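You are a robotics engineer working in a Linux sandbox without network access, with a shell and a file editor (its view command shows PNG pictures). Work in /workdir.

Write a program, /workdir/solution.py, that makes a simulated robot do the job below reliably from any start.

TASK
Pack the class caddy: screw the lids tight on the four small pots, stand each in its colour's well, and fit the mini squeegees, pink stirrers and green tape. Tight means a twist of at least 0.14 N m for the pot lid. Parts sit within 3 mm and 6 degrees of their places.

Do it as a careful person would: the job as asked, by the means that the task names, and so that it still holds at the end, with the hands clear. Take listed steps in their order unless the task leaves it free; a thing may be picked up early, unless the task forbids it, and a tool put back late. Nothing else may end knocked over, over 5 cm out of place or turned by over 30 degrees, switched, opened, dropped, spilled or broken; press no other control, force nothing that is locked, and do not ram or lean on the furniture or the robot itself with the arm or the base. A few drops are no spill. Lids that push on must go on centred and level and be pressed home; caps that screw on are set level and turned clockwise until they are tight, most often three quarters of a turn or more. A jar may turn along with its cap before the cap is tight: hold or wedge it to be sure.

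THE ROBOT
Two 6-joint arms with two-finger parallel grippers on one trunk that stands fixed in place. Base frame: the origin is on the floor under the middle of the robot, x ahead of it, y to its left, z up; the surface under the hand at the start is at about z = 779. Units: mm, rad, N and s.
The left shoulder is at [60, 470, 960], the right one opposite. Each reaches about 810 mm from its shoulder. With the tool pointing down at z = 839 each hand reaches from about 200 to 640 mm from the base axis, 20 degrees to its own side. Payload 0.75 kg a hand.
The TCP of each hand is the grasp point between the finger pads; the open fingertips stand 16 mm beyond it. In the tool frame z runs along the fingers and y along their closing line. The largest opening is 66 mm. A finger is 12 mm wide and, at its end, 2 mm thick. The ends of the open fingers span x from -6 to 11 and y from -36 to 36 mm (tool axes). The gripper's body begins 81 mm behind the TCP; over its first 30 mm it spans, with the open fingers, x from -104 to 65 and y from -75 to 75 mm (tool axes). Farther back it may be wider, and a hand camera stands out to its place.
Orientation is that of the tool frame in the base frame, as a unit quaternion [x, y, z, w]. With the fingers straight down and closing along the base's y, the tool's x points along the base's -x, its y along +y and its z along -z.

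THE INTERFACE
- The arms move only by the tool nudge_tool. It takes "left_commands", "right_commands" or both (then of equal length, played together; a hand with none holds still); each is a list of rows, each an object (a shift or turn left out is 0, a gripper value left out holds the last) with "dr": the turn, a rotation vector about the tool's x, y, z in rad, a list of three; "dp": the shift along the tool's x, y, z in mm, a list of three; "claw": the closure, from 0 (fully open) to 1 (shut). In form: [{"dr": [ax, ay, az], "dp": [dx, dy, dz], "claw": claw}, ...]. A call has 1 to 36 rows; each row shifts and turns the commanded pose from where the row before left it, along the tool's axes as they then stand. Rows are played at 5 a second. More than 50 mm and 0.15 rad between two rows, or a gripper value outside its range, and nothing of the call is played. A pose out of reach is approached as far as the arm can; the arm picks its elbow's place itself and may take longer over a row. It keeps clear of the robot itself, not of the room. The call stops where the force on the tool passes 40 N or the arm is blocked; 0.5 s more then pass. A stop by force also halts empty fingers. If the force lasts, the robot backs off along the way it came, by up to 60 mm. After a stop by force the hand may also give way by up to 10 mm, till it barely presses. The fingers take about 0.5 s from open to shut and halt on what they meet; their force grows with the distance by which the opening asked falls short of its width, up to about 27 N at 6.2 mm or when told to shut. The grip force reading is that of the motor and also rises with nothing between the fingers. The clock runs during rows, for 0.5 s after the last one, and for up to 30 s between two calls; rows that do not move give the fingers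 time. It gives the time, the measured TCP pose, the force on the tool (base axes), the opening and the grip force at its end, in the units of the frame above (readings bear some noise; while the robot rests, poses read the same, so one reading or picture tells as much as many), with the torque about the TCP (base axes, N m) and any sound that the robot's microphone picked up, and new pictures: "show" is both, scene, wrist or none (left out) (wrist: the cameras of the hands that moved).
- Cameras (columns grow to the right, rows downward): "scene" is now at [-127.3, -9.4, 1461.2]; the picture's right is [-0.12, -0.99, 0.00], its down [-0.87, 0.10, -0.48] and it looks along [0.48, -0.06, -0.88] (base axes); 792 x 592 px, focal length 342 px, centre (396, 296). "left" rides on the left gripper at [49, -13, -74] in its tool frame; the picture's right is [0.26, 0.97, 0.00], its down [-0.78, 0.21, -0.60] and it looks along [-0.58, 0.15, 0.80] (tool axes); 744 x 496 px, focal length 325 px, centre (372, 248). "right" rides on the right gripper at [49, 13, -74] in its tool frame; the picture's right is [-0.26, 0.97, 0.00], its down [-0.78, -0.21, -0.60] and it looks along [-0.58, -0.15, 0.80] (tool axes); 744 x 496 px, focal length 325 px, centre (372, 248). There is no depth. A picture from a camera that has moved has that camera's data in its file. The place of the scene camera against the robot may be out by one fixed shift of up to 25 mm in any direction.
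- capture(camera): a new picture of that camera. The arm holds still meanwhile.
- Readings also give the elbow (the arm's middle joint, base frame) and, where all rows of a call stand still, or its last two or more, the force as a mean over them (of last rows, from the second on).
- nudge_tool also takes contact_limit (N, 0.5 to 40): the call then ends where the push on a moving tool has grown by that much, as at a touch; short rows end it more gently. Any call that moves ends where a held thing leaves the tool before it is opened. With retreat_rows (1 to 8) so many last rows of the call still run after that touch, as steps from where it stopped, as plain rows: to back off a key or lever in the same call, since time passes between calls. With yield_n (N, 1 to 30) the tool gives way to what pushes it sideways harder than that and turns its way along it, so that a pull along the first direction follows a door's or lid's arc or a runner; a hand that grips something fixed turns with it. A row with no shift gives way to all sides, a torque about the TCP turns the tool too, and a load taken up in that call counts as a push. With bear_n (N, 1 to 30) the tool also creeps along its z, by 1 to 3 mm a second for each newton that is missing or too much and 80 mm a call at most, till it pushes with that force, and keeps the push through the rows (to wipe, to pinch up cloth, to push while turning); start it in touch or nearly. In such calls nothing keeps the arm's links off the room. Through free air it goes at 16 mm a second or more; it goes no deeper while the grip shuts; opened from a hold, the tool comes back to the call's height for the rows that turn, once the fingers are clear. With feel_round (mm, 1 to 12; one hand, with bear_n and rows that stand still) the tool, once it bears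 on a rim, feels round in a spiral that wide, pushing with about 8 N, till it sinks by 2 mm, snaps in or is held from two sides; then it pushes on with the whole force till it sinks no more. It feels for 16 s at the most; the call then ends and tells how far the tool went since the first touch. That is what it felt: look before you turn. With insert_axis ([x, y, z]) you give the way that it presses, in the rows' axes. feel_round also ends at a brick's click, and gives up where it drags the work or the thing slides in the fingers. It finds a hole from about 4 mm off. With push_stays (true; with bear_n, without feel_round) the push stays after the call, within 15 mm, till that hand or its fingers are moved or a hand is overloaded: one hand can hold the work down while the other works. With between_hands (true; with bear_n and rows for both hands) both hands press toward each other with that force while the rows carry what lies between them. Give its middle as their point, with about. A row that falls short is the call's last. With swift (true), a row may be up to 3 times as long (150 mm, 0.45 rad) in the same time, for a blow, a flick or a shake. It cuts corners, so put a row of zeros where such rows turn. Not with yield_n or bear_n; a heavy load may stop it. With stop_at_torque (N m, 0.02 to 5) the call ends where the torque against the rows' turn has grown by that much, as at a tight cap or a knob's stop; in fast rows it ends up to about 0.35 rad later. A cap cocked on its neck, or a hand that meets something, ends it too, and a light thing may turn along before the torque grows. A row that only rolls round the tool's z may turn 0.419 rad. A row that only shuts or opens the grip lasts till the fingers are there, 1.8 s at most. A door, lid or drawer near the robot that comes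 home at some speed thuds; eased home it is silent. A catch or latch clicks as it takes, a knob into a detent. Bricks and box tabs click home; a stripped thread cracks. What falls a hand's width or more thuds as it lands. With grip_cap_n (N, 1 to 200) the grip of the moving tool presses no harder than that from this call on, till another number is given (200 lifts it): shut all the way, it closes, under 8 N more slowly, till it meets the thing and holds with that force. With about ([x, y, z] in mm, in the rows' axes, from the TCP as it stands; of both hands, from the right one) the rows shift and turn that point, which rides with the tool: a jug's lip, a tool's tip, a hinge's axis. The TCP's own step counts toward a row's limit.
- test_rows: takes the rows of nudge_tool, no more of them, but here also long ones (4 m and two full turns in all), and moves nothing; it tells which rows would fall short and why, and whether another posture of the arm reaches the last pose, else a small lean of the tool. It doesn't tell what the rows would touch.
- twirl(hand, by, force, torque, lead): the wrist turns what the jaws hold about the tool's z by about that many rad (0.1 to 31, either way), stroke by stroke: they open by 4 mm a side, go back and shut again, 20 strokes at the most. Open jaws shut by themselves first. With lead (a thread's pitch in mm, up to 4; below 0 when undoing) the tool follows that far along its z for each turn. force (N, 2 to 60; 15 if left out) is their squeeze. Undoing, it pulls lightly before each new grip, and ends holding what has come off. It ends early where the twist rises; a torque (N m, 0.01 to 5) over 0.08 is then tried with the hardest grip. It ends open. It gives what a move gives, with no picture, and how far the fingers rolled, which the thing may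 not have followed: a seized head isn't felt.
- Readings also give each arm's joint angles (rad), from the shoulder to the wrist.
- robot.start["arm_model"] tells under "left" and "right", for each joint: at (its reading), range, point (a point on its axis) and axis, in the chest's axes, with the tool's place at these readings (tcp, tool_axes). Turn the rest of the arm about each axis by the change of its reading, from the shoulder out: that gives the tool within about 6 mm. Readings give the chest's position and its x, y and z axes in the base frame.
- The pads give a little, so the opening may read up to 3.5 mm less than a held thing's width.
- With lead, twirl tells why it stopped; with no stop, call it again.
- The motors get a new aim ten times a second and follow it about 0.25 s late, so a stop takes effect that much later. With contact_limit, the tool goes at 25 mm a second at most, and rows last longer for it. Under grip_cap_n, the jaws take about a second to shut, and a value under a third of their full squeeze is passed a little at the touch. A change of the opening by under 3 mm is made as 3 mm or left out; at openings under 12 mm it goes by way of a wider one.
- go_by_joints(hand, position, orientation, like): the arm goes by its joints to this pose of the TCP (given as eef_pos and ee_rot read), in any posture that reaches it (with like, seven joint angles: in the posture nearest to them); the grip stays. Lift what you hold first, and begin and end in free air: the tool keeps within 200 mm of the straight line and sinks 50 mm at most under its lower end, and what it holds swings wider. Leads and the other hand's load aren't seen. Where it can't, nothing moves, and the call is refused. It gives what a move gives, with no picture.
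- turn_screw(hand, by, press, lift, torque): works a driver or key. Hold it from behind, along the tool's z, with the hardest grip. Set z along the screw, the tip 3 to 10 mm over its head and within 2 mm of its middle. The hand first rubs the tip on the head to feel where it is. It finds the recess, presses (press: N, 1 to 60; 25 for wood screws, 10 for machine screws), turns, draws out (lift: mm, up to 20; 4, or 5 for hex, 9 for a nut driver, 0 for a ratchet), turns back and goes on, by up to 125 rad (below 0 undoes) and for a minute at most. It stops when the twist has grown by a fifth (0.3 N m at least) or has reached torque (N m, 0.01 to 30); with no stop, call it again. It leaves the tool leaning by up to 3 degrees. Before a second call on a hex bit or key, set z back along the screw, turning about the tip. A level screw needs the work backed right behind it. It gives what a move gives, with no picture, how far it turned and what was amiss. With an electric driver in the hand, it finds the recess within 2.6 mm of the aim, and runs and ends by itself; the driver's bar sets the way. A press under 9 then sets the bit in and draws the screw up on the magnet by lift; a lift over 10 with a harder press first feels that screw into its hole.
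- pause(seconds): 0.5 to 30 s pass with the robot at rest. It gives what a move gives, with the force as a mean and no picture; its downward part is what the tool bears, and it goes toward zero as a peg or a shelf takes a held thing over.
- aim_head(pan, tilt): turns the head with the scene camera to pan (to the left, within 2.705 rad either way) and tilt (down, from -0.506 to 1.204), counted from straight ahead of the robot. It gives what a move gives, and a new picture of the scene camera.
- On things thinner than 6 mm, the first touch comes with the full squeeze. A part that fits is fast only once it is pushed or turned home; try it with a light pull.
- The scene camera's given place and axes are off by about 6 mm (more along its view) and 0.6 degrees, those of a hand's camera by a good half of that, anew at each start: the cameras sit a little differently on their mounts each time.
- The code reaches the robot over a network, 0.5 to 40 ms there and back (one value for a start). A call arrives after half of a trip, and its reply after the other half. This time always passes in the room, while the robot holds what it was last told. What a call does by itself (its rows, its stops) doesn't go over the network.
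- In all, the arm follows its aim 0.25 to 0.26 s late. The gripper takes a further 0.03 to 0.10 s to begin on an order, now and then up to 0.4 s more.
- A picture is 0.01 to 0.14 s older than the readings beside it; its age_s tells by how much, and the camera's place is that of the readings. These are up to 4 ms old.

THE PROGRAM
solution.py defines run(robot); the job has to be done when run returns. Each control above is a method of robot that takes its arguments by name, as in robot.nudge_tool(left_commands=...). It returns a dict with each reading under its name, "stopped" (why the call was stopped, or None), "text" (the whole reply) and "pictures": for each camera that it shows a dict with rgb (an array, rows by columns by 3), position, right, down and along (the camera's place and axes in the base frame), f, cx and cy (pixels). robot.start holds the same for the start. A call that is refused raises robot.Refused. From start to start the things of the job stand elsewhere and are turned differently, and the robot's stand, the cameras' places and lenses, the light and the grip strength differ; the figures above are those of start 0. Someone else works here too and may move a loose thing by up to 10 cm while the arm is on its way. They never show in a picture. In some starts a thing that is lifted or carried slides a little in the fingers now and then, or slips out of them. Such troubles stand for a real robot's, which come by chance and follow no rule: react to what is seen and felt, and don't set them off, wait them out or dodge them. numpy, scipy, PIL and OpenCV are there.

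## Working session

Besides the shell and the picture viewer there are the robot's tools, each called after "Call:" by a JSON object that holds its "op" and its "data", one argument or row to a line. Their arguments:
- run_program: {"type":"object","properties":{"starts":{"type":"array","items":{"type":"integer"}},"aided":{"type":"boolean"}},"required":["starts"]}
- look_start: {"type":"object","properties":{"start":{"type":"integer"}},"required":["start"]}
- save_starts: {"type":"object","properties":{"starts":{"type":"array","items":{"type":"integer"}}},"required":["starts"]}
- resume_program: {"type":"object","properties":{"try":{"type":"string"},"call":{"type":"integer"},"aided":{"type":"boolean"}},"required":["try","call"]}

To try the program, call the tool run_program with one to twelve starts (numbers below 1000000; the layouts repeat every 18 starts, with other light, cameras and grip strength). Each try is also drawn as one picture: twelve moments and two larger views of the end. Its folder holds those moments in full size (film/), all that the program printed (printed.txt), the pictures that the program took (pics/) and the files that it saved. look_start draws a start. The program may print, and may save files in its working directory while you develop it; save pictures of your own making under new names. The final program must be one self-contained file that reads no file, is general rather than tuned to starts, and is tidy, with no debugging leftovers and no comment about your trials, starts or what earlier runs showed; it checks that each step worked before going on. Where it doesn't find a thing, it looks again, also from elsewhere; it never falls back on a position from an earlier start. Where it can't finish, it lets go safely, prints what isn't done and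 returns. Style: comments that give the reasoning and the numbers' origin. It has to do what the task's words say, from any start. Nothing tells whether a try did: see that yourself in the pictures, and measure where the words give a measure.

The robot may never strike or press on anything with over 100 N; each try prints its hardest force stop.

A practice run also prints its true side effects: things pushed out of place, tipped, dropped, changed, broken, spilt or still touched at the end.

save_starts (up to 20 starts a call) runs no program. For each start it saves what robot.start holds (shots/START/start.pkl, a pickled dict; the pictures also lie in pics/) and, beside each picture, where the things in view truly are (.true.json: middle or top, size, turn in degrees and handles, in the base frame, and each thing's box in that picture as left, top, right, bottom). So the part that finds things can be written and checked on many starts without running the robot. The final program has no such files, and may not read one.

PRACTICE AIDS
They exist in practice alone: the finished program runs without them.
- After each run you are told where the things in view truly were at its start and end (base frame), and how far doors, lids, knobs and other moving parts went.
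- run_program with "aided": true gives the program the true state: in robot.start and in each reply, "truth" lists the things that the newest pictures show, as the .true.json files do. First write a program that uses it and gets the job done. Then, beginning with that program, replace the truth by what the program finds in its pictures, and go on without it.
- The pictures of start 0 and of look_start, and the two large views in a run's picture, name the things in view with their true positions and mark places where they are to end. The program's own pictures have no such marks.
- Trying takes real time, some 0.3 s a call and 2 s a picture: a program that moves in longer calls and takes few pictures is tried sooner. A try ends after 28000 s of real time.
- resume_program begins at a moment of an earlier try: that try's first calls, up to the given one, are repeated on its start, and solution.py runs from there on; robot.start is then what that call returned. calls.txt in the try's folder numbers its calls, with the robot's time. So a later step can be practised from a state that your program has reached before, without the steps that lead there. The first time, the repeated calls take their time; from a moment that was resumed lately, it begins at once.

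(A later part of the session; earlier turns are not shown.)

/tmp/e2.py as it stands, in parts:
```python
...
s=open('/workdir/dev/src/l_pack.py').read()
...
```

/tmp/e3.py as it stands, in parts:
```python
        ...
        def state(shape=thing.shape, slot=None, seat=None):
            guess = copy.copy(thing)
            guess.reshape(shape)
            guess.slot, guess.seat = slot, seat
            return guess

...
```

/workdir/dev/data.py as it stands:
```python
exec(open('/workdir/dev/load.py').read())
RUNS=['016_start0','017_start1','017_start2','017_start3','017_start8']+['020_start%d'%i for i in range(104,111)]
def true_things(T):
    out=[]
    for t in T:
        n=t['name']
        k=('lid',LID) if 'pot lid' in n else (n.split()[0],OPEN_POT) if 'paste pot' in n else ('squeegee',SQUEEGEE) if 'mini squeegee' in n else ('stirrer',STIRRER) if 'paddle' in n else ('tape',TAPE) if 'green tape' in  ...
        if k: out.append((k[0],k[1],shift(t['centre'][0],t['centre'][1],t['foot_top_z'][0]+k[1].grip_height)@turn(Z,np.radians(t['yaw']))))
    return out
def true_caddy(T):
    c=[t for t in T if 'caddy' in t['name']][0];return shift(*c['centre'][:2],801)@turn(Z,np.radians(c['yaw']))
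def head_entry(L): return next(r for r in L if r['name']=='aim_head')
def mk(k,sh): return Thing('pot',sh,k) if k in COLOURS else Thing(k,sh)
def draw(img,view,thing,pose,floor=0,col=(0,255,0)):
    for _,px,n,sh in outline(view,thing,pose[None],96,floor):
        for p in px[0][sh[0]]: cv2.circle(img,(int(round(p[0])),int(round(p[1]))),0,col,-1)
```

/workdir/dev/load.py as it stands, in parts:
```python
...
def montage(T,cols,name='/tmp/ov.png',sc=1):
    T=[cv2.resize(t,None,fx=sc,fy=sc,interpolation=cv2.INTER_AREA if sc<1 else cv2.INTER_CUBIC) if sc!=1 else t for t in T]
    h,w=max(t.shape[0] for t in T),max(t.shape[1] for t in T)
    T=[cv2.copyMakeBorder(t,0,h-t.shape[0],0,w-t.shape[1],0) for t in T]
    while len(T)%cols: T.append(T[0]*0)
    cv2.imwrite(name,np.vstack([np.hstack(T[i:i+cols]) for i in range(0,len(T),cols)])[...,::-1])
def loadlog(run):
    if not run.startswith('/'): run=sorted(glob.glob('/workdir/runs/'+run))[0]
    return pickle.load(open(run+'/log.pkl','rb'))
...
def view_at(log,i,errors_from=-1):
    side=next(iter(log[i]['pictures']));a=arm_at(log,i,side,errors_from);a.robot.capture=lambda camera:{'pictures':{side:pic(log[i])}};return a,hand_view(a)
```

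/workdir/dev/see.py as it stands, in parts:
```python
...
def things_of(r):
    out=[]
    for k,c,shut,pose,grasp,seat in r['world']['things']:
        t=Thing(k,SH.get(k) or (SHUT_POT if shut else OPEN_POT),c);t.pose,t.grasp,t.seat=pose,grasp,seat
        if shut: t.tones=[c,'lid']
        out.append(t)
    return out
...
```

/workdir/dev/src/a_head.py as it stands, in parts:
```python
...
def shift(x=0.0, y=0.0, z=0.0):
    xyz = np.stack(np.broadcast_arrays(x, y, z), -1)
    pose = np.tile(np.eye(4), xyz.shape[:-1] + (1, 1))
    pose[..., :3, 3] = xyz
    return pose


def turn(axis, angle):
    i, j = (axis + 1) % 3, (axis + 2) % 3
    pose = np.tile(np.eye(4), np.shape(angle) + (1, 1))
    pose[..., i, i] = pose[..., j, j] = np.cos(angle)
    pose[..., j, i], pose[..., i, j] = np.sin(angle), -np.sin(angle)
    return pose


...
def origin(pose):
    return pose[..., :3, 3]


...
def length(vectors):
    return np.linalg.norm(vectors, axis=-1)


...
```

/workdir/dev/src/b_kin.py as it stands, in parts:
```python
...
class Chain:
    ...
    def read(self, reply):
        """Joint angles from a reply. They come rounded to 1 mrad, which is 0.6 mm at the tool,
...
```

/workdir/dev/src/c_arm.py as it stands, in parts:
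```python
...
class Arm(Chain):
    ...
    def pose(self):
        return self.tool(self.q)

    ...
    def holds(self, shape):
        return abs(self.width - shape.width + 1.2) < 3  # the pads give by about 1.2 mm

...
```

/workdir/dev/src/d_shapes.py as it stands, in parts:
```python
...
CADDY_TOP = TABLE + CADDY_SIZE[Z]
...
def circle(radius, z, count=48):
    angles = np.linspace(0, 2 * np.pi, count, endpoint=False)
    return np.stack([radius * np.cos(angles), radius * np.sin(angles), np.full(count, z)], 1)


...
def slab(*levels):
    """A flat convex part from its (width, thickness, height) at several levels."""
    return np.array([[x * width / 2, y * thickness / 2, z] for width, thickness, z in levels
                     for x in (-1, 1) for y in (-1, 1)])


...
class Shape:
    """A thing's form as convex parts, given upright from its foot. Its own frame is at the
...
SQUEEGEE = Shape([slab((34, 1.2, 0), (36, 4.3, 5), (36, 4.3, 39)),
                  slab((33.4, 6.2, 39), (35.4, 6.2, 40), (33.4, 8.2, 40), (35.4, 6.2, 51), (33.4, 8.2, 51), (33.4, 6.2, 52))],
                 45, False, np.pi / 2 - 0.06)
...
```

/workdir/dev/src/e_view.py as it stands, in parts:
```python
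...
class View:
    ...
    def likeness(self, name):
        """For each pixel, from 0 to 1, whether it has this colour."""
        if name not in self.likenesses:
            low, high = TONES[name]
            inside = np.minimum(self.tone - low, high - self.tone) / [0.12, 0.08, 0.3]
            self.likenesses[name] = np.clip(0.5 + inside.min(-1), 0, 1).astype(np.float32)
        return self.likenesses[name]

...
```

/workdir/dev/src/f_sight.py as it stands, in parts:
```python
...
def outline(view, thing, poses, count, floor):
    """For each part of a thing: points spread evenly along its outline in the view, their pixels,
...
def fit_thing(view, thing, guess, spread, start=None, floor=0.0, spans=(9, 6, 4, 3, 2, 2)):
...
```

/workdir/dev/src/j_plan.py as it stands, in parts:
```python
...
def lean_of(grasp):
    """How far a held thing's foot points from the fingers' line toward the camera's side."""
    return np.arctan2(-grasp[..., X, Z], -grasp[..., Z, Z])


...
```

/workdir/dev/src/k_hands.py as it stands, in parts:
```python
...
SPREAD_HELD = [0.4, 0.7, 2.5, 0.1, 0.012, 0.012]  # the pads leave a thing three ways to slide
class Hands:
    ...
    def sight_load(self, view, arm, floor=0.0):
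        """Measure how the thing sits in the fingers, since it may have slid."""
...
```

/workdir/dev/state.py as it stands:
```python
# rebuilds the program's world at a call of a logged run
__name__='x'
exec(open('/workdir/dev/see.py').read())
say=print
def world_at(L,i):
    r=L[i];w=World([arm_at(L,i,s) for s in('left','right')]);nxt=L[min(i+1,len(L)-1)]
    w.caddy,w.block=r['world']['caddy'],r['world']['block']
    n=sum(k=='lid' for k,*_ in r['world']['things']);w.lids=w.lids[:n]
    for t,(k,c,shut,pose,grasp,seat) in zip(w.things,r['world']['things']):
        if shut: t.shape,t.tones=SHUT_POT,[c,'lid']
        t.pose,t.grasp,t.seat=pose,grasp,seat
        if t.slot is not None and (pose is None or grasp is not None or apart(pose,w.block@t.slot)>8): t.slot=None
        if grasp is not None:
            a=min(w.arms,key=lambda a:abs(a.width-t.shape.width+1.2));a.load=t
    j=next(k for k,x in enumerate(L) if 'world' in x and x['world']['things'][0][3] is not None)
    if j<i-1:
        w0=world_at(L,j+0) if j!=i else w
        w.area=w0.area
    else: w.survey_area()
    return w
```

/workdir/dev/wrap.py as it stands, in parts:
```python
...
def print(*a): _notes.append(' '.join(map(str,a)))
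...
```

```bash
cd /workdir; cat /tmp/t13.py; python3 /tmp/t13.py '043_start42'; python3 /tmp/t13.py '043_start39'; awk '/fit a squeegee/{f=1} f' runs/043_start39/notes.txt | grep -vE 'seat (red|yellow|white|blue|tape)|SETBACK' | cut -c1-330 | head -120
```

```text
# time series of tilts of thin parts in the caddy (changes only)
exec(open('/workdir/dev/data.py').read())
for run in sorted(sum([glob.glob('/workdir/runs/'+a) for a in sys.argv[1:]],[])):
    L=loadlog(run);print(run[14:]);last={};C=None;out={}
    for i,r in enumerate(L):
        T=r.get('truth') or []
        if any('caddy' in t['name'] for t in T): C=true_caddy(T)
        if C is None: continue
        held=[origin(p) for k,c,sh,p,g,se in r['world']['things'] if g is not None] if r.get('world') else []
        for t in T:
            if not any(k in t['name'] for k in('mini sq','paddle')): continue
            c=carry(inverse(C),np.array([t['centre']]))[0]
            if abs(c[1]-38)>8 or abs(c[0])>120 or c[2]>(13 if 'sq' in t['name'] else 30): continue
            key=int(round(c[0]/10)*10)
            key=min((-95,-45,68,103),key=lambda k:abs(k-c[0]))
            st=(t['tilt'],round(c[1]-38))
            if last.get(key)!=t['tilt']:
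                out.setdefault(key,[]).append('%d:%s%d'%(i,'+' if c[1]>38 else '-',t['tilt'])+('[%s]'%r['stack'][-4] if 0 else ''));last[key]=t['tilt']
    for k in sorted(out): print('  ',k,*out[k])
043_start42
   -95 498:-1 501:+0 502:-5 523:+2 527:+8 547:+1 549:+0 551:+1 633:+0
   -45 628:+0 632:+1 633:+0
   68 674:+0 676:+1 678:+6 697:+0 701:-6 720:+1 724:+0
   103 744:-1 746:-0 748:-1 749:-0 795:-1 796:-2 800:-6 827:-2 829:-1 833:-0 857:-1 863:-6 888:-1 893:-0 949:-1 950:-2 953:-1 954:-6 979:-1 984:-6 1010:-2 1014:-4 1042:-0 1047:-1
043_start39
   -95 520:+0
   -45 565:+1 569:+4 681:+2 683:+1 697:+0 703:-1 706:+2 769:-0 773:+8 792:-1 794:-2 796:-4 815:-2 822:-1 824:+0 840:-2 841:+0 860:-1 868:-0 914:+1 928:-0 936:+1 946:+0 954:+1 1011:+2 1015:-8 1034:+0
   68 596:-0
   103 627:-1 631:-0
[498 744] fit a squeegee at -95 mm
[521 770]   [ 0.45 -0.43 -2.52] [ 0.58 -0.16 -4.1 ] home [ -0.89  -0.74 -15.06] lean 0.94
[522 771]   release [ -0.41  -0.14 -14.87]
[526 775]   seat squeegee [ 0.28 -0.76  0.08  0.02  0.01 -0.01] True
[526 775] fit a squeegee at -45 mm
[566 840]   [-0.06  0.11 -4.96] home [ -0.11  -0.49 -14.91] lean 0.79
[567 841]   release [ -0.41   0.05 -14.65]
[571 845]   seat squeegee [ 0.48  2.32  0.19 -0.07  0.01 -0.02] True
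[571 845] fit a stirrer at +68 mm
[597 869]   [ 1.02 -2.39 -0.94] [ 0.05 -1.07 -0.54] [-0.83 -0.11 -6.39] home [ -0.57  -3.94 -16.65] lean 0.21
[598 870]   release [  0.18  -0.58 -16.83]
[602 873]   seat stirrer [-0.58 -0.04  0.04  0.   -0.01 -0.04] True
[602 873] fit a stirrer at +103 mm
[628 896]   [ 1.24 -3.08  0.06] [1.24 0.63 0.34] [ 0.1  -1.21 -5.44] home [ -0.24  -1.82 -15.74] lean 0.02
[629 897]   release [ -0.45   0.96 -15.64]
[633 900]   seat stirrer [-0.52 -0.34  0.08  0.01 -0.01  0.03] True
[633 900] fit a tape at +15 mm
[650 922]   [-0.01 -0.39 -6.02] home [  1.04  -1.06 -20.01] lean -0.26
[650 922]   release [  0.59   0.01 -20.11]
[654 926] inspect the caddy
[659 936]   seat squeegee [ 0.61  0.1   0.2  -0.    0.02  0.01] True
[659 936]   seat squeegee [ 0.76  3.28  0.14 -0.09  0.02  0.  ] False
[661 938]   seat stirrer [-0.46 -0.17  0.15  0.   -0.01  0.02] True
[661 938]   seat stirrer [-0.48 -0.34  0.11  0.01 -0.01 -0.01] True
inspect the caddy: not everything sits right
[668 944] fit a squeegee at -45 mm
[738 995]   inside [ -1.64  -0.92 -10.11] home [-1.49 -0.67 -7.93] home [-2.05  1.54 -7.77] [-0.28  0.22 -2.88] [-0.16 -0.3  -5.44] home [-1.39  1.18 -7.66] home [-1.35  1.95 -7.89] [-0.15  0.37 -5.4 ] home [-1.19  2.58 -7.9 ] home [-1.38  2.97 -7.9 ] [-3.27  2.63  7.27] [-1.38  2.79  7.09] [-0.15  5.09  5.96] [-1.26  1.    4.63
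fit a squeegee at -45 mm: no grip takes the squeegee to its place
[743 1000] fit a squeegee at -45 mm
[770 1045]   [-0.58 -0.15 -5.09] home [ -0.41  -0.39 -14.88] lean 0.79
[771 1046]   release [ -0.35  -0.23 -15.1 ]
[775 1050]   caddy fit 0.0 0
[775 1050]   seat squeegee [ 0.56  5.01  0.13 -0.14  0.02  0.03] False
fit a squeegee at -45 mm: the squeegee does not sit right
[782 1057] fit a squeegee at -45 mm
[787 1066]   caddy fit 1.0 8
[793 1072]   inside [ -0.18   0.8  -11.3 ] home [  0.28  -0.37 -14.72] lean 0.65
[794 1072]   release [  0.13  -0.33 -14.49]
[798 1076]   seat squeegee [ 0.62 -2.9  -0.03  0.08  0.02  0.02] False
fit a squeegee at -45 mm: the squeegee does not sit right
[805 1083] fit a squeegee at -45 mm
[882 1138]   inside [  0.07  -0.58 -10.28] home [-0.91 -6.29 -1.19] [-0.1   0.92 -3.67] home [-1.35  1.12 -4.78] home [-1.33  0.47 -5.2 ] [ 0.03 -1.4   0.74] [-3.23  5.06  9.59] [ 0.38 -0.39 -4.91] home [-1.28  2.34 -7.98] home [-1.12  2.12 -7.96] [ 0.9  -0.3  -2.03] [-2.88  6.35  7.97] [ 0.44 -0.22 -3.88] home [-1.    1.44 -7.7
fit a squeegee at -45 mm: no grip takes the squeegee to its place
[887 1142] fit a squeegee at -45 mm
[968 1206]   [-3.24  3.73  7.07] [-0.32  0.66 -4.84] home [-0.85  2.21 -8.12] home [-1.02  2.17 -8.1 ] [-0.85  1.47 -2.48] [ 0.27  0.73 -5.12] home [-0.68  2.26 -8.12] home [-1.28  2.36 -8.1 ] [ 0.27  0.51 -2.18] [ 0.19  0.83 -3.34] home [-0.53  1.63 -7.94] home [-1.41  2.05 -8.14] [-1.05  2.2  -5.52] home [-1.24  2.76 -8.01] ho
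fit a squeegee at -45 mm: the squeegee would not go into its place
[984 1227] inspect the caddy
[988 1238]   seat squeegee [ 0.49  0.27  0.12 -0.01  0.01  0.01] True
[991 1248]   seat stirrer [-0.54  0.04  0.09 -0.   -0.01  0.02] True
[991 1248]   seat stirrer [-0.65 -0.07  0.07  0.   -0.01 -0.  ] True
[991 1248] fit a squeegee at -45 mm
[1012 1276]   [-0.92  0.9  -4.55] home [  0.34  -0.42 -15.11] lean 0.78
[1013 1278]   release [  0.19   0.01 -15.03]
[1017 1281]   caddy fit 0.3880597014925373 26
[1017 1281]   seat squeegee [-0.31 -4.46 -0.18  0.13 -0.01 -0.  ] False
fit a squeegee at -45 mm: the squeegee does not sit right
[1024 1287] fit a squeegee at -45 mm
[1035 1303]   inside [ -0.06  -0.69 -11.42] home [ -0.17   1.82 -14.06] lean -0.39
[1036 1304]   release [ -0.16   0.9  -14.17]
[1040 1307]   seat squeegee [-0.01  1.1   0.49 -0.03 -0.    0.01] True
[1040 1307] inspect the caddy
[1044 1319]   seat squeegee [ 0.59  0.4   0.12 -0.01  0.02  0.01] True
[1044 1319]   seat squeegee [-0.05  1.28  0.01 -0.04 -0.    0.  ] True
[1047 1328]   seat stirrer [-0.5  -0.06  0.16  0.   -0.01 -0.03] True
[1047 1328]   seat stirrer [-0.66 -0.18  0.12  0.   -0.01  0.01] True
[1048 1332] end; cpu 94 pictures 204
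```

```bash
cd /workdir; cat /tmp/t12.py; python3 /tmp/t12.py 043_start42 776 780 paddle;python3 /tmp/t12.py 043_start42 840 842 paddle; python3 /tmp/t12.py 043_start42 901 903 paddle; python3 dev/see.py 043_start42 779,809,841,1023,1056,791 0.8
```

```text
exec(open('/workdir/dev/state.py').read())
L=loadlog(sys.argv[1]);key=sys.argv[4]
for i in range(int(sys.argv[2]),int(sys.argv[3])+1):
    r=L[i];s='left' if 'left_commands' in r['args'] else 'right' if 'right_commands' in r['args'] else None
    c=true_caddy(r['truth']) if any('caddy' in t['name'] for t in r['truth']) else c
    o=[]
    for t in r['truth']:
        if key in t['name']:
            p=origin(inverse(c)@shift(*t['centre']))
            if abs(p[1]-38)<15 and abs(p[0])<125: o.append('(%.1f %.1f %.0f t%d y%d)'%(*(p-[0,38,0]),t['tilt'],(t['yaw']-np.degrees(yaw_of(c))+90)%180-90))
    x=''
    if s: a=arm_at(L,i,s);x='%s tcp %s w %.1f'%(s[0],origin(inverse(c)@a.pose@PAD).round(1),a.width)
    print(i,'.'.join(r['stack'][-6:-3]),x,*o)
776 run.work.attempt  (68.8 0.3 27 t0 y0) (102.9 -0.1 27 t0 y-3)
777 look_down_on.park.travel l tcp [-385.2 -158.6  262.5] w 48.7 (68.8 0.3 27 t0 y0) (102.9 -0.1 27 t0 y-3)
778 inspect.look_down_on.travel r tcp [106.2 -13.3 128.2] w 22.9 (68.8 0.3 27 t0 y0) (102.9 -0.1 27 t0 y-3)
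779 run.work.attempt  (68.8 0.3 27 t0 y0) (102.9 -0.1 27 t0 y-3)
780 run.run.work l tcp [-386.1 -159.4  262.4] w 48.7 (68.8 0.3 27 t0 y0) (102.9 -0.1 27 t0 y-3)
840 inspect.look_down_on.travel r tcp [106.3 -13.9 129.5] w 22.9 (68.8 0.3 27 t0 y-1) (103.8 -1.2 28 t0 y0)
841 run.work.attempt  (68.8 0.3 27 t0 y-1) (103.8 -1.2 28 t0 y0)
842 run.run.work l tcp [-385.3 -159.4  262.5] w 48.7 (68.8 0.3 27 t0 y-1) (103.8 -1.2 28 t0 y0)
901 inspect.look_down_on.travel r tcp [104.7 -14.  130.4] w 22.9 (68.8 0.3 27 t0 y-1) (102.8 -1.1 27 t0 y0)
902 run.work.attempt  (68.8 0.3 27 t0 y-1) (102.8 -1.1 27 t0 y0)
903 run.run.work l tcp [-386.4 -158.6  261.1] w 48.7 (68.8 0.3 27 t0 y-1) (102.8 -1.1 27 t0 y0)
```

View /tmp/ov.png

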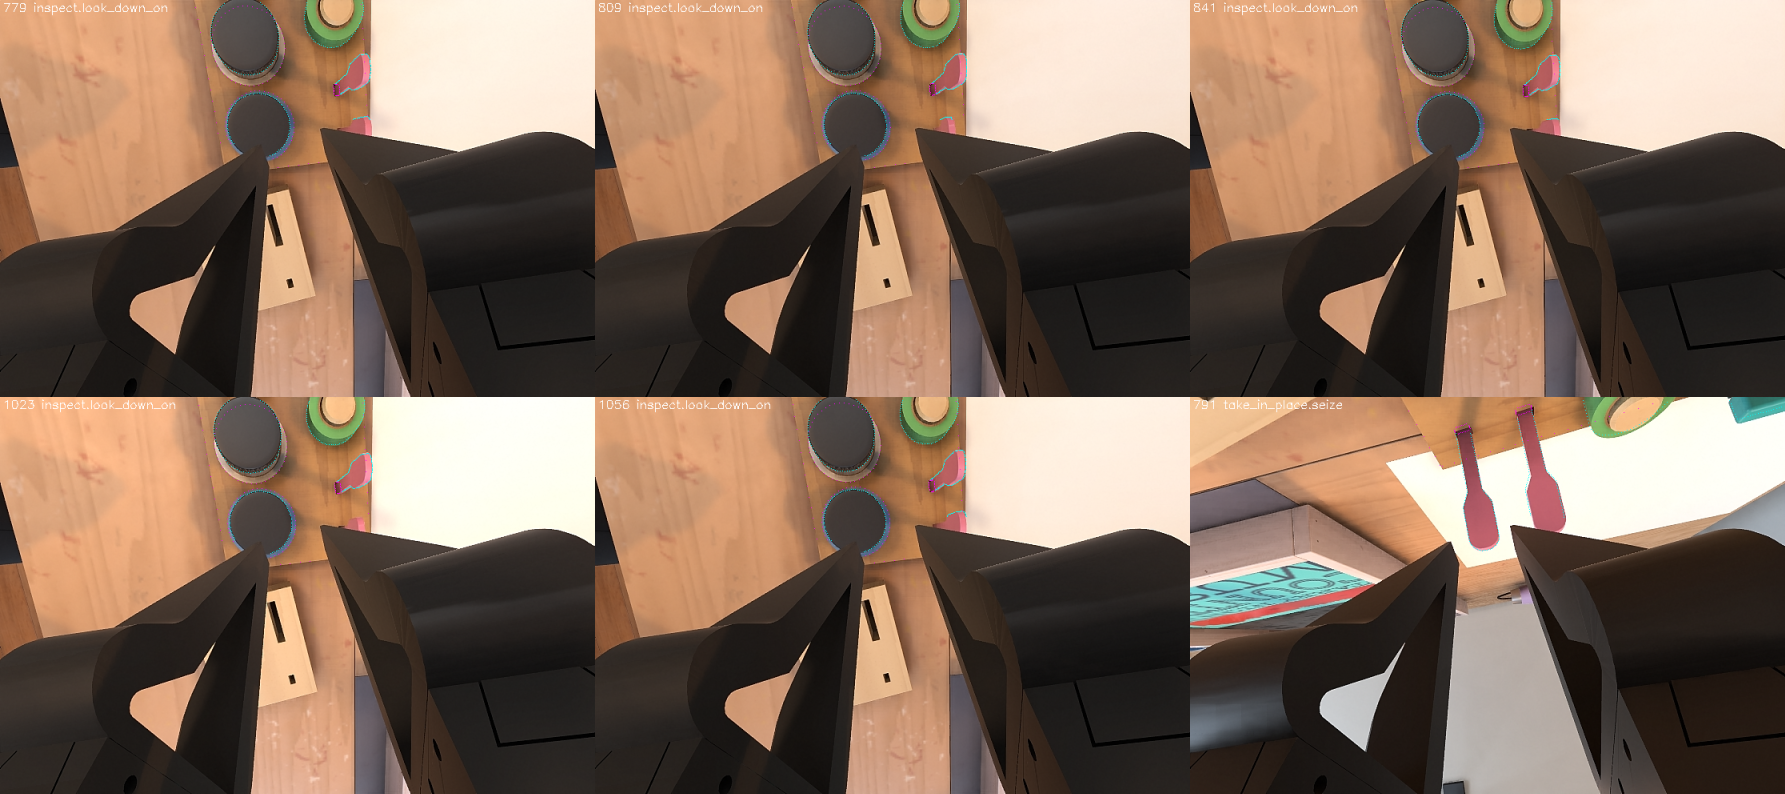

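```bash
cd /workdir; python3 /tmp/t12.py 043_start39 668 700 "mini sq"; python3 dev/see.py 043_start39 670-700 0.8
```

```text
668 run.run.work  (-94.7 0.4 11 t0 y0) (-44.7 1.2 11 t4 y0)
669 head_view.park.travel r tcp [ 302.  -145.4  261.2] w 55.1 (-94.7 0.4 11 t0 y0) (-44.7 1.2 11 t4 y0)
670 run.run.work  (-94.7 0.4 11 t0 y0) (-44.7 1.2 11 t4 y0)
671 pack.__init__.take_in_place r tcp [ 302.3 -145.9  261.1] w 43.2 (-94.7 0.4 11 t0 y0) (-44.7 1.2 11 t4 y0)
672 take_in_place.seize.travel r tcp [-49.   10.2  71.1] w 43.2 (-94.7 0.4 11 t0 y0) (-44.7 1.2 11 t4 y0)
673 attempt.pack.__init__  (-94.7 0.4 11 t0 y0) (-44.7 1.2 11 t4 y0)
674 take_in_place.seize.slide r tcp [-44.4  32.6  47. ] w 43.2 (-94.7 0.4 11 t0 y0) (-44.7 1.2 11 t4 y0)
675 seize.settle.slide r tcp [-47.6  41.6  35. ] w 43.2 (-94.7 0.4 11 t0 y0) (-44.7 1.2 11 t4 y0)
676 seize.settle.slide r tcp [-44.8  39.1  33.3] w 43.2 (-94.7 0.4 11 t0 y0) (-44.7 1.2 11 t4 y0)
677 seize.settle.slide r tcp [-45.6  39.   32.3] w 43.2 (-94.7 0.4 11 t0 y0) (-44.7 1.2 11 t4 y0)
678 seize.settle.slide r tcp [-45.8  38.5  32. ] w 43.2 (-94.7 0.4 11 t0 y0) (-44.7 1.2 11 t4 y0)
679 pack.__init__.take_in_place r tcp [-46.7  38.6  31.5] w 35.1 (-94.7 0.4 11 t0 y0) (-45.7 1.2 11 t4 y0)
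680 run.goes_in.slide r tcp [-47.3  34.5  35.7] w 35.1 (-94.7 0.4 11 t0 y0) (-45.7 -0.8 15 t2 y0)
681 run.goes_home.slide r tcp [-47.1  35.2  31.8] w 35.1 (-94.7 0.4 11 t0 y0) (-45.7 0.2 11 t2 y0)
682 work.attempt.pack  (-94.7 0.4 11 t0 y0) (-45.7 0.2 11 t2 y0)
683 run.goes_home.slide r tcp [-47.5  36.7  31.5] w 35.1 (-94.7 0.4 11 t0 y0) (-45.7 1.2 11 t1 y0)
684 work.attempt.pack  (-94.7 0.4 11 t0 y0) (-45.7 1.2 11 t1 y0)
685 pack.run.slide r tcp [-48.   35.8  49.6] w 35.1 (-94.7 0.4 11 t0 y0) (-46.7 0.2 29 t1 y-1)
686 goes_in.aim.travel r tcp [-45.9  33.9  53.8] w 35.1 (-94.7 0.4 11 t0 y0) (-44.6 -1.8 33 t2 y-1)
687 attempt.pack.run  (-94.7 0.4 11 t0 y0) (-44.6 -1.8 33 t2 y-1)
688 run.goes_in.slide r tcp [-47.   34.1  46.5] w 35.1 (-94.7 0.4 11 t0 y0) (-45.6 -1.8 26 t1 y-1)
689 run.goes_in.slide r tcp [-46.3  35.4  36. ] w 35.1 (-94.7 0.4 11 t0 y0) (-44.7 -0.8 16 t1 y0)
690 pack.run.slide r tcp [-46.1  34.8  48.1] w 35.1 (-94.3 -1.3 11 t0 y1) (-44.3 -0.5 27 t1 y0)
691 goes_in.aim.travel r tcp [-45.9  34.4  53.6] w 35.1 (-94.3 -1.3 11 t0 y1) (-44.3 -1.5 33 t1 y0)
692 attempt.pack.run  (-94.3 -1.3 11 t0 y1) (-44.3 -1.5 33 t1 y0)
693 run.goes_in.slide r tcp [-46.1  33.5  43.4] w 35.1 (-94.3 -1.3 11 t0 y1) (-44.3 -1.5 23 t1 y0)
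694 run.goes_in.slide r tcp [-46.1  34.1  33.3] w 35.1 (-94.3 -1.3 11 t0 y1) (-44.3 -1.5 13 t1 y0)
695 run.goes_home.slide r tcp [-47.1  35.3  31.5] w 35.1 (-94.3 -1.3 11 t0 y1) (-45.3 -0.6 11 t1 y0)
696 work.attempt.pack  (-94.3 -1.3 11 t0 y1) (-45.3 -0.6 11 t1 y0)
697 run.goes_home.slide r tcp [-47.1  35.9  31.3] w 35.1 (-94.3 -1.3 11 t0 y1) (-45.4 0.4 11 t0 y0)
698 work.attempt.pack  (-94.3 -1.3 11 t0 y1) (-45.4 0.4 11 t0 y0)
699 pack.run.slide r tcp [-48.1  35.2  48.3] w 35.1 (-94.3 -1.3 11 t0 y1) (-47.3 -0.6 28 t1 y1)
700 goes_in.aim.travel r tcp [-47.2  33.8  54.3] w 35.1 (-94.3 -1.3 11 t0 y1) (-46.3 -1.6 34 t1 y0)
```

View /tmp/ov.png

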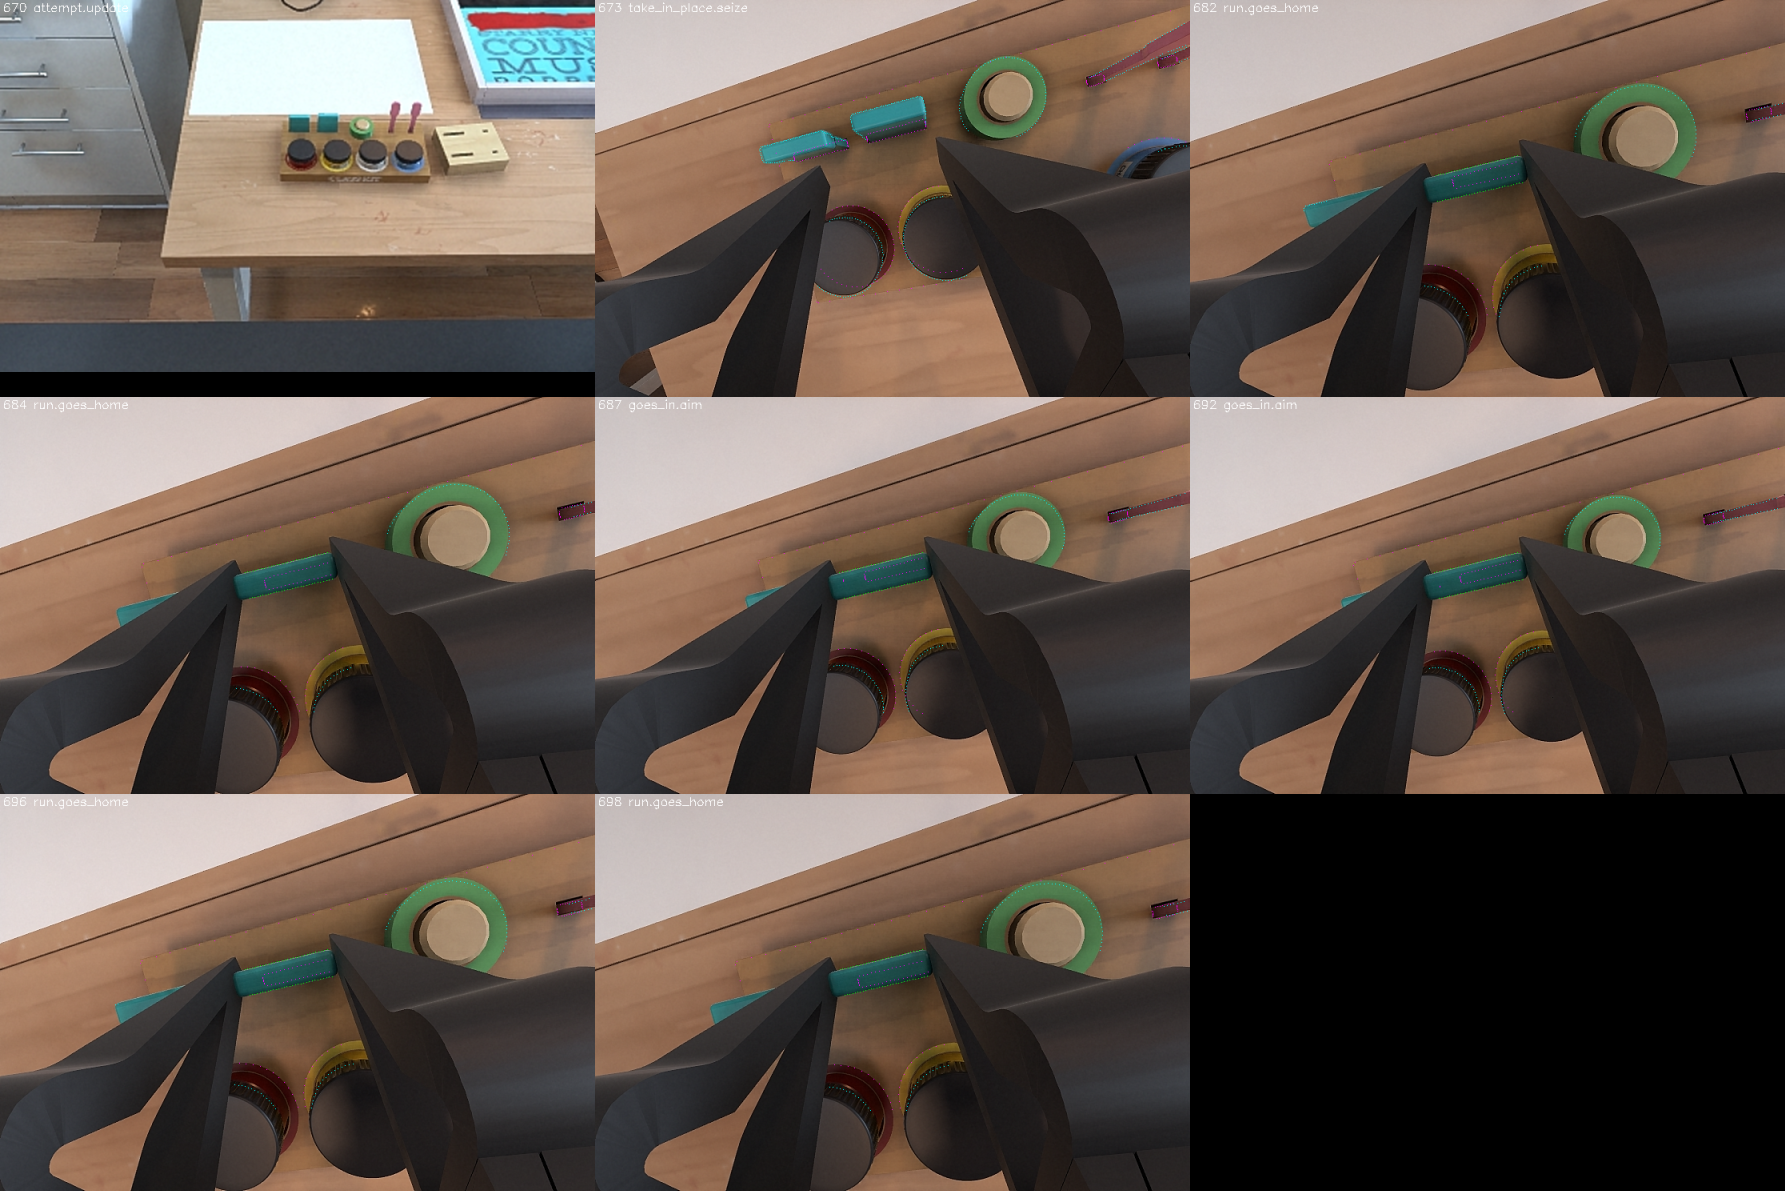

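```bash
cd /workdir; cat > /tmp/t25.py <<'EOF'
exec(open('/workdir/dev/state.py').read())
import sys,glob,pickle
rows=[]
for run in sorted(sum([glob.glob('/workdir/runs/'+g) for g in sys.argv[1].split(',')],[])):
    run=run.split('/')[-1]
    try: L=loadlog(run)
    except Exception: continue
    for i,r in enumerate(L):
        if r['name']!='capture' or 'world' not in r or r['stack'][-2] not in('aim','goes_home'): continue
        T=[t for t in things_of(r) if t.grasp is not None and not t.shape.is_round]
        if not T: continue
        t=T[0];a,v=view_at(L,i);a.load=t
        tr=[x for x in r['truth'] if ('mini sq' if t.kind=='squeegee' else 'paddle') in x['name']]
        if not tr or not a.holds(t.shape): continue
        mid=lambda:origin(a.pose@t.grasp@t.shape.middle)
        c=min((np.array(x['centre']) for x in tr),key=lambda c:length(c-mid()))
        e0=mid()-c;l0=lean_of(t.grasp)
        Hands(None).sight_load(v,a,CADDY_TOP+1.5 if r['stack'][-2]=='goes_home' else 0.0)
        rows.append((run,i,t.kind,r['stack'][-2],l0,lean_of(t.grasp),e0[2],(mid()-c)[2]))
pickle.dump(rows,open('/tmp/held_%s.pkl'%sys.argv[2],'wb'))
EOF
(python3 /tmp/t25.py '043_*,042_*' a & python3 /tmp/t25.py '040_*,039_*,038_*' b; wait); cat > /tmp/t26.py <<'EOF'
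import pickle,numpy as np
np.set_printoptions(precision=1,suppress=True,linewidth=200)
R=pickle.load(open('/tmp/held_a.pkl','rb'))+pickle.load(open('/tmp/held_b.pkl','rb'))
for k in 'squeegee','stirrer':
  for st in 'aim','goes_home':
    for lo,hi in zip([-2,-0.95,-0.8,-0.7,-0.58,-0.45,-0.3,-0.2,0.1,0.5],[-0.95,-0.8,-0.7,-0.58,-0.45,-0.3,-0.2,0.1,0.5,2]):
        S=[r for r in R if r[2]==k and r[3]==st and lo<=r[4]<hi]
        if S: print(k,st,lo,hi,len(S),'before',np.percentile([r[6] for r in S],[0,10,50,90,100]),'after',np.percentile([r[7] for r in S],[0,10,50,90,100]),sorted({r[0][:3]+r[0][9:] for r in S if abs(r[7])>3}))
EOF
python3 /tmp/t26.py
```

```text
squeegee aim -2 -0.95 5 before [1.1 1.1 1.2 2.7 3. ] after [0.8 0.9 1.3 2.5 2.8] []
squeegee aim -0.95 -0.8 1 before [4.8 4.8 4.8 4.8 4.8] after [3.8 3.8 3.8 3.8 3.8] ['03813']
squeegee aim -0.8 -0.7 1 before [0.8 0.8 0.8 0.8 0.8] after [1. 1. 1. 1. 1.] []
squeegee aim -0.7 -0.58 8 before [-1.1 -0.4  0.6  3.7  8.1] after [-1.5 -0.5  1.1  3.5  7.1] ['04337']
squeegee aim -0.58 -0.45 43 before [-0.1  1.9  7.2  9.6 12.4] after [-1.5  2.   7.4  9.4 11. ] ['04337', '04339']
squeegee aim -0.45 -0.3 3 before [-0.4 -0.3 -0.1 -0.   0. ] after [-1.1 -1.  -0.8  0.1  0.3] []
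squeegee aim 0.1 0.5 9 before [0.1 0.1 1.1 2.  2.2] after [0.1 0.2 1.4 2.1 2.1] []
squeegee aim 0.5 2 109 before [-1.6 -0.7  0.7  1.7  5.8] after [-1.5 -0.7  0.3  1.5  2.3] []
squeegee goes_home -2 -0.95 13 before [-0.3 -0.3  0.3  2.9  3.8] after [-0.3 -0.1  0.5  2.6  2.8] []
squeegee goes_home -0.95 -0.8 3 before [-0.3 -0.1  0.8  1.   1. ] after [0.1 0.4 1.2 1.4 1.5] []
squeegee goes_home -0.8 -0.7 2 before [-2.1 -1.8 -0.5  0.8  1.1] after [-1.9 -1.5 -0.1  1.3  1.6] []
squeegee goes_home -0.7 -0.58 5 before [-0.1 -0.   0.8  4.5  6.8] after [0.9 0.9 1.3 4.7 6.8] ['04337']
squeegee goes_home -0.58 -0.45 40 before [-0.9  1.   7.1  7.9  9.2] after [-1.4  6.8  7.1  7.9 11.4] ['04337', '04339']
squeegee goes_home -0.45 -0.3 7 before [-1.4 -0.7  0.8 10.1 10.3] after [-0.   0.6  5.4 11.5 13.4] ['03813', '04339']
squeegee goes_home -0.3 -0.2 3 before [0.2 0.2 0.4 1.1 1.2] after [0.1 0.2 0.8 1.2 1.4] []
squeegee goes_home -0.2 0.1 5 before [0.3 0.5 0.8 1.1 1.4] after [-0.2  0.   0.4  1.1  1.5] []
squeegee goes_home 0.1 0.5 25 before [-1.2 -0.1  0.4  1.   2.2] after [-0.   0.2  0.6  1.3  2.2] []
squeegee goes_home 0.5 2 100 before [-0.9 -0.3  0.2  0.9  2.4] after [-0.5 -0.1  0.3  1.2  2.7] []
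stirrer aim -0.95 -0.8 11 before [-0.8 -0.5  0.4  0.9  1. ] after [-0.2 -0.2  0.5  1.2  1.2] []
stirrer aim -0.2 0.1 28 before [-1.2 -0.6  0.5  0.9  1.7] after [-1.9 -0.7  0.8  2.   2.6] []
stirrer aim 0.1 0.5 38 before [-0.8 -0.4  0.1  0.8  0.8] after [-1.  -0.6  0.1  0.9  1.8] []
stirrer aim 0.5 2 36 before [-1.5 -0.4  0.3  1.   1.2] after [-1.6 -0.3  0.3  0.9  1.1] []
stirrer goes_home -2 -0.95 1 before [0.1 0.1 0.1 0.1 0.1] after [0.6 0.6 0.6 0.6 0.6] []
stirrer goes_home -0.95 -0.8 5 before [-0.3 -0.3  0.   0.2  0.2] after [-0.4 -0.2  0.1  0.5  0.8] []
stirrer goes_home -0.8 -0.7 2 before [0.2 0.3 0.7 1.  1.1] after [0.4 0.5 1.  1.5 1.6] []
stirrer goes_home -0.7 -0.58 3 before [-0.  -0.   0.   0.1  0.2] after [0.6 0.6 0.8 1.  1.1] []
stirrer goes_home -0.3 -0.2 3 before [0.4 0.4 0.5 0.6 0.7] after [0.6 0.7 0.8 0.9 0.9] []
stirrer goes_home -0.2 0.1 21 before [-1.7 -1.4 -0.6  1.1  2.2] after [-1.6 -1.2 -0.4  1.6  2.2] []
stirrer goes_home 0.1 0.5 34 before [-1.5 -1.  -0.5  0.1  0.6] after [-2.2 -1.3 -0.4  0.1  0.6] []
stirrer goes_home 0.5 2 39 before [-1.5 -0.7 -0.2  0.6  1. ] after [-1.  -0.6 -0.   0.7  1.4] []
```

```bash
cd /workdir; cat > /tmp/t27.py <<'EOF'
exec(open('/workdir/dev/state.py').read())
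L=loadlog('043_start39')
print([t for t in L[0]['truth'] if 'mini sq' in t['name']][0])
T=[]
for run,i in (('043_start39',682),('043_start39',696),('043_start39',673),('043_start39',565)):
    while not L[i]['pictures']: i-=1
    a,v=view_at(L,i);img=cv2.resize(v.rgb[130:300,250:480],None,fx=4,fy=4,interpolation=cv2.INTER_CUBIC)
    t=[t for t in things_of(L[i]) if t.kind=='squeegee'][1]
    if t.grasp is not None:
        for _,px,n,sh in outline(v,t,(a.pose@t.grasp)[None],96,0):
            for p in px[0][sh[0]]: cv2.circle(img,(int(round((p[0]-250+.5)*4)),int(round((p[1]-130+.5)*4))),1,(255,0,0),-1)
    T.append(img)
montage(T,2)
EOF
python3 /tmp/t27.py
```

```text
{'name': 'mini squeegee', 'centre': [490.0, -292.0, 810.0], 'size': [36.0, 9.0, 52.0], 'yaw': -83.0, 'tilt': 0, 'foot_top_z': [784.0, 836.0]}
```

View /tmp/ov.png

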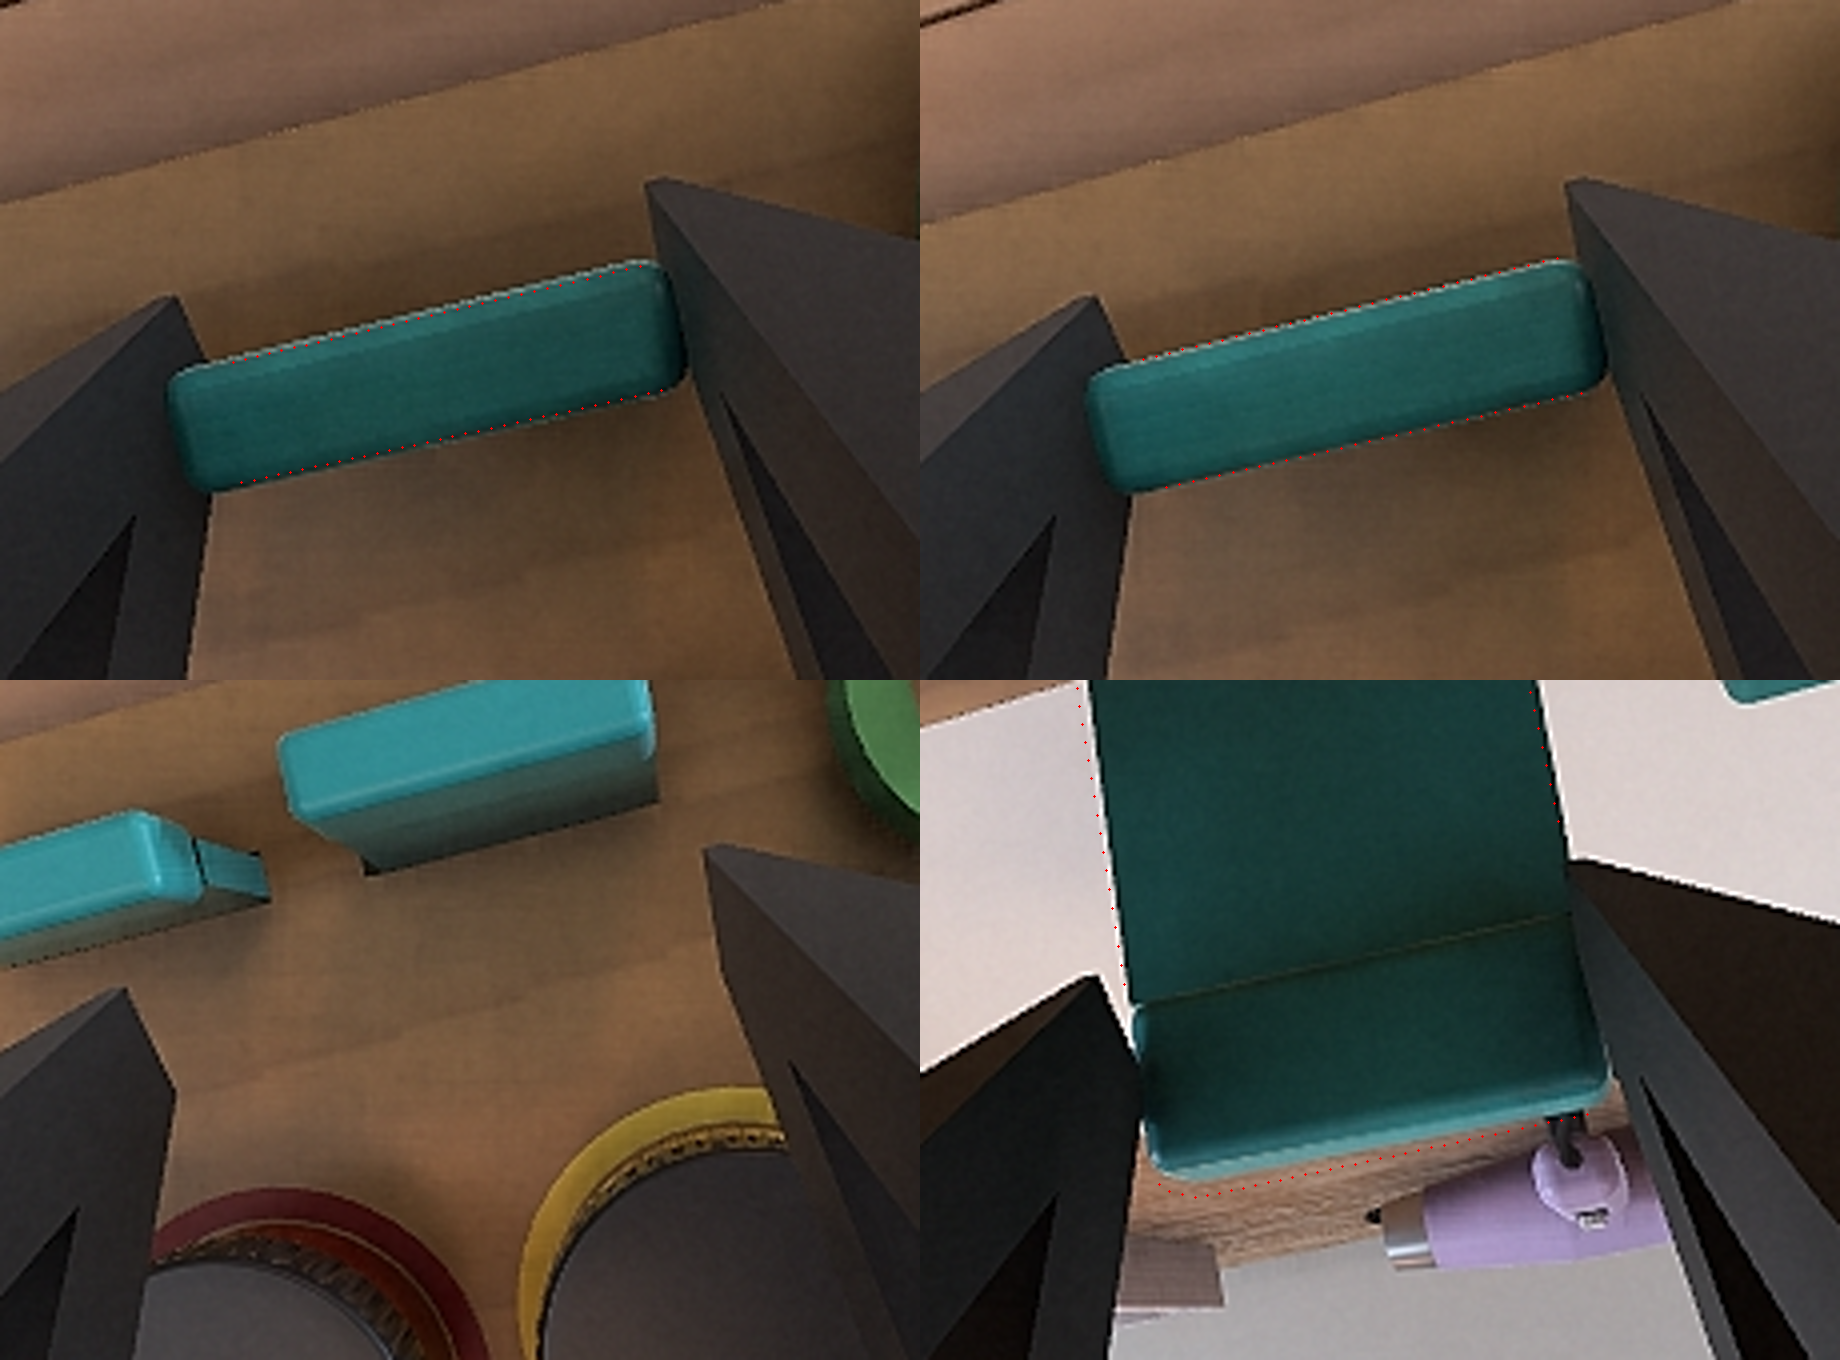

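```bash
cd /workdir; cat > /tmp/t28.py <<'EOF'
exec(open('/workdir/dev/state.py').read())
import sys,glob,pickle
data=[]
for run in sorted(sum([glob.glob('/workdir/runs/'+g) for g in '043_*,040_*,038_start13'.split(',')],[])):
    run=run.split('/')[-1];L=loadlog(run);n=0
    for i,r in enumerate(L):
        if r['name']!='capture' or 'world' not in r or r['stack'][-2] not in('aim','goes_home'): continue
        T=[t for t in things_of(r) if t.grasp is not None and t.kind=='squeegee']
        if not T: continue
        t=T[0];a,v=view_at(L,i);a.load=t
        tr=[x for x in r['truth'] if 'mini sq' in x['name']]
        if not tr or not a.holds(t.shape): continue
        if abs(lean_of(t.grasp)+0.5)<0.3:
            n+=1
            if n>6: continue
        c=min((np.array(x['centre']) for x in tr),key=lambda c:length(c-origin(a.pose@t.grasp@t.shape.middle)))
        v.likeness('squeegee');v.tone=None
        data.append((a,v,t,t.grasp,c,CADDY_TOP+1.5 if r['stack'][-2]=='goes_home' else 0.0))
def rounded(w,th,lo,hi,r):
    k=r*(2-2**.5)
    return slab(*[l for z0,s in((lo,1),(hi,-1)) for l in[(w-2*r,th-2*r,z0),(w-k,th-2*r,z0+s*k/2),(w-2*r,th-k,z0+s*k/2),(w,th-2*r,z0+s*r),(w-k,th-k,z0+s*r),(w-2*r,th,z0+s*r)]])
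def chamf(w,th,lo,hi,r):
    return slab(*[l for z0,s in((lo,1),(hi,-1)) for l in[(w-2*r,th-2*r,z0),(w,th-2*r,z0+s*r),(w-2*r,th,z0+s*r)]])
blade=slab((34, 1.2, 0), (36, 4.3, 5), (36, 4.3, 39))
M={'old':SQUEEGEE}
for r in 1.5,2,2.5: M['r%g'%r]=Shape([blade,rounded(36,9,39,52,r)],45,False,1.5)
for th,r in (9,1.3),(8.8,1.2),(9,1.6): M['c%g/%g'%(th,r)]=Shape([blade,chamf(36,th,39,52,r)],45,False,1.5)
for name,sh in M.items():
    R=[]
    for a,v,t,g,c,floor in data:
        t.shape=sh;guess=a.pose@g
        guess=shift(z=c[2]-origin(guess@sh.middle)[2])@guess
        f=max((fit_thing(v,t,guess,SPREAD_HELD,guess@turn(X,l),floor) for l in(0,-.08,.08)),key=lambda f:f.count)
        R.append((lean_of(g),origin(f.pose@sh.middle)[2]-c[2],f.support))
    R=np.array(R);e=np.abs(R[:,0]+.5)<.3
    print(name,'end-on',e.sum(),np.percentile(R[e,1],[0,10,50,90,100]),R[e,2].mean().round(2),'else',np.percentile(R[~e,1],[0,10,50,90,100]),R[~e,2].mean().round(3))
EOF
python3 /tmp/t28.py
```

```text
old end-on 25 [-0.97 -0.71  0.92  6.93  7.28] 0.96 else [-1.47 -0.33  0.34  1.91  3.2 ] 0.944
r1.5 end-on 25 [-5.02 -1.99 -0.12  0.67  0.76] 0.9 else [-1.49 -0.57  0.28  1.69  3.  ] 0.941
r2 end-on 25 [-2.86 -1.06  0.38  0.98  1.92] 0.88 else [-1.41 -0.38  0.42  2.03  3.32] 0.941
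r2.5 end-on 25 [-2.77 -0.78  0.53  1.65  3.19] 0.9 else [-1.93 -0.21  0.56  2.13  3.93] 0.935
c9/1.3 end-on 25 [-5.3  -1.99 -0.2   0.53  0.8 ] 0.9 else [-1.49 -0.48  0.3   1.71  3.07] 0.941
c8.8/1.2 end-on 25 [-4.76 -1.56  0.11  0.59  1.29] 0.92 else [-1.47 -0.46  0.31  1.71  3.14] 0.941
c9/1.6 end-on 25 [-2.69 -1.65  0.13  0.85  5.78] 0.89 else [-1.47 -0.37  0.39  1.94  3.42] 0.941
```

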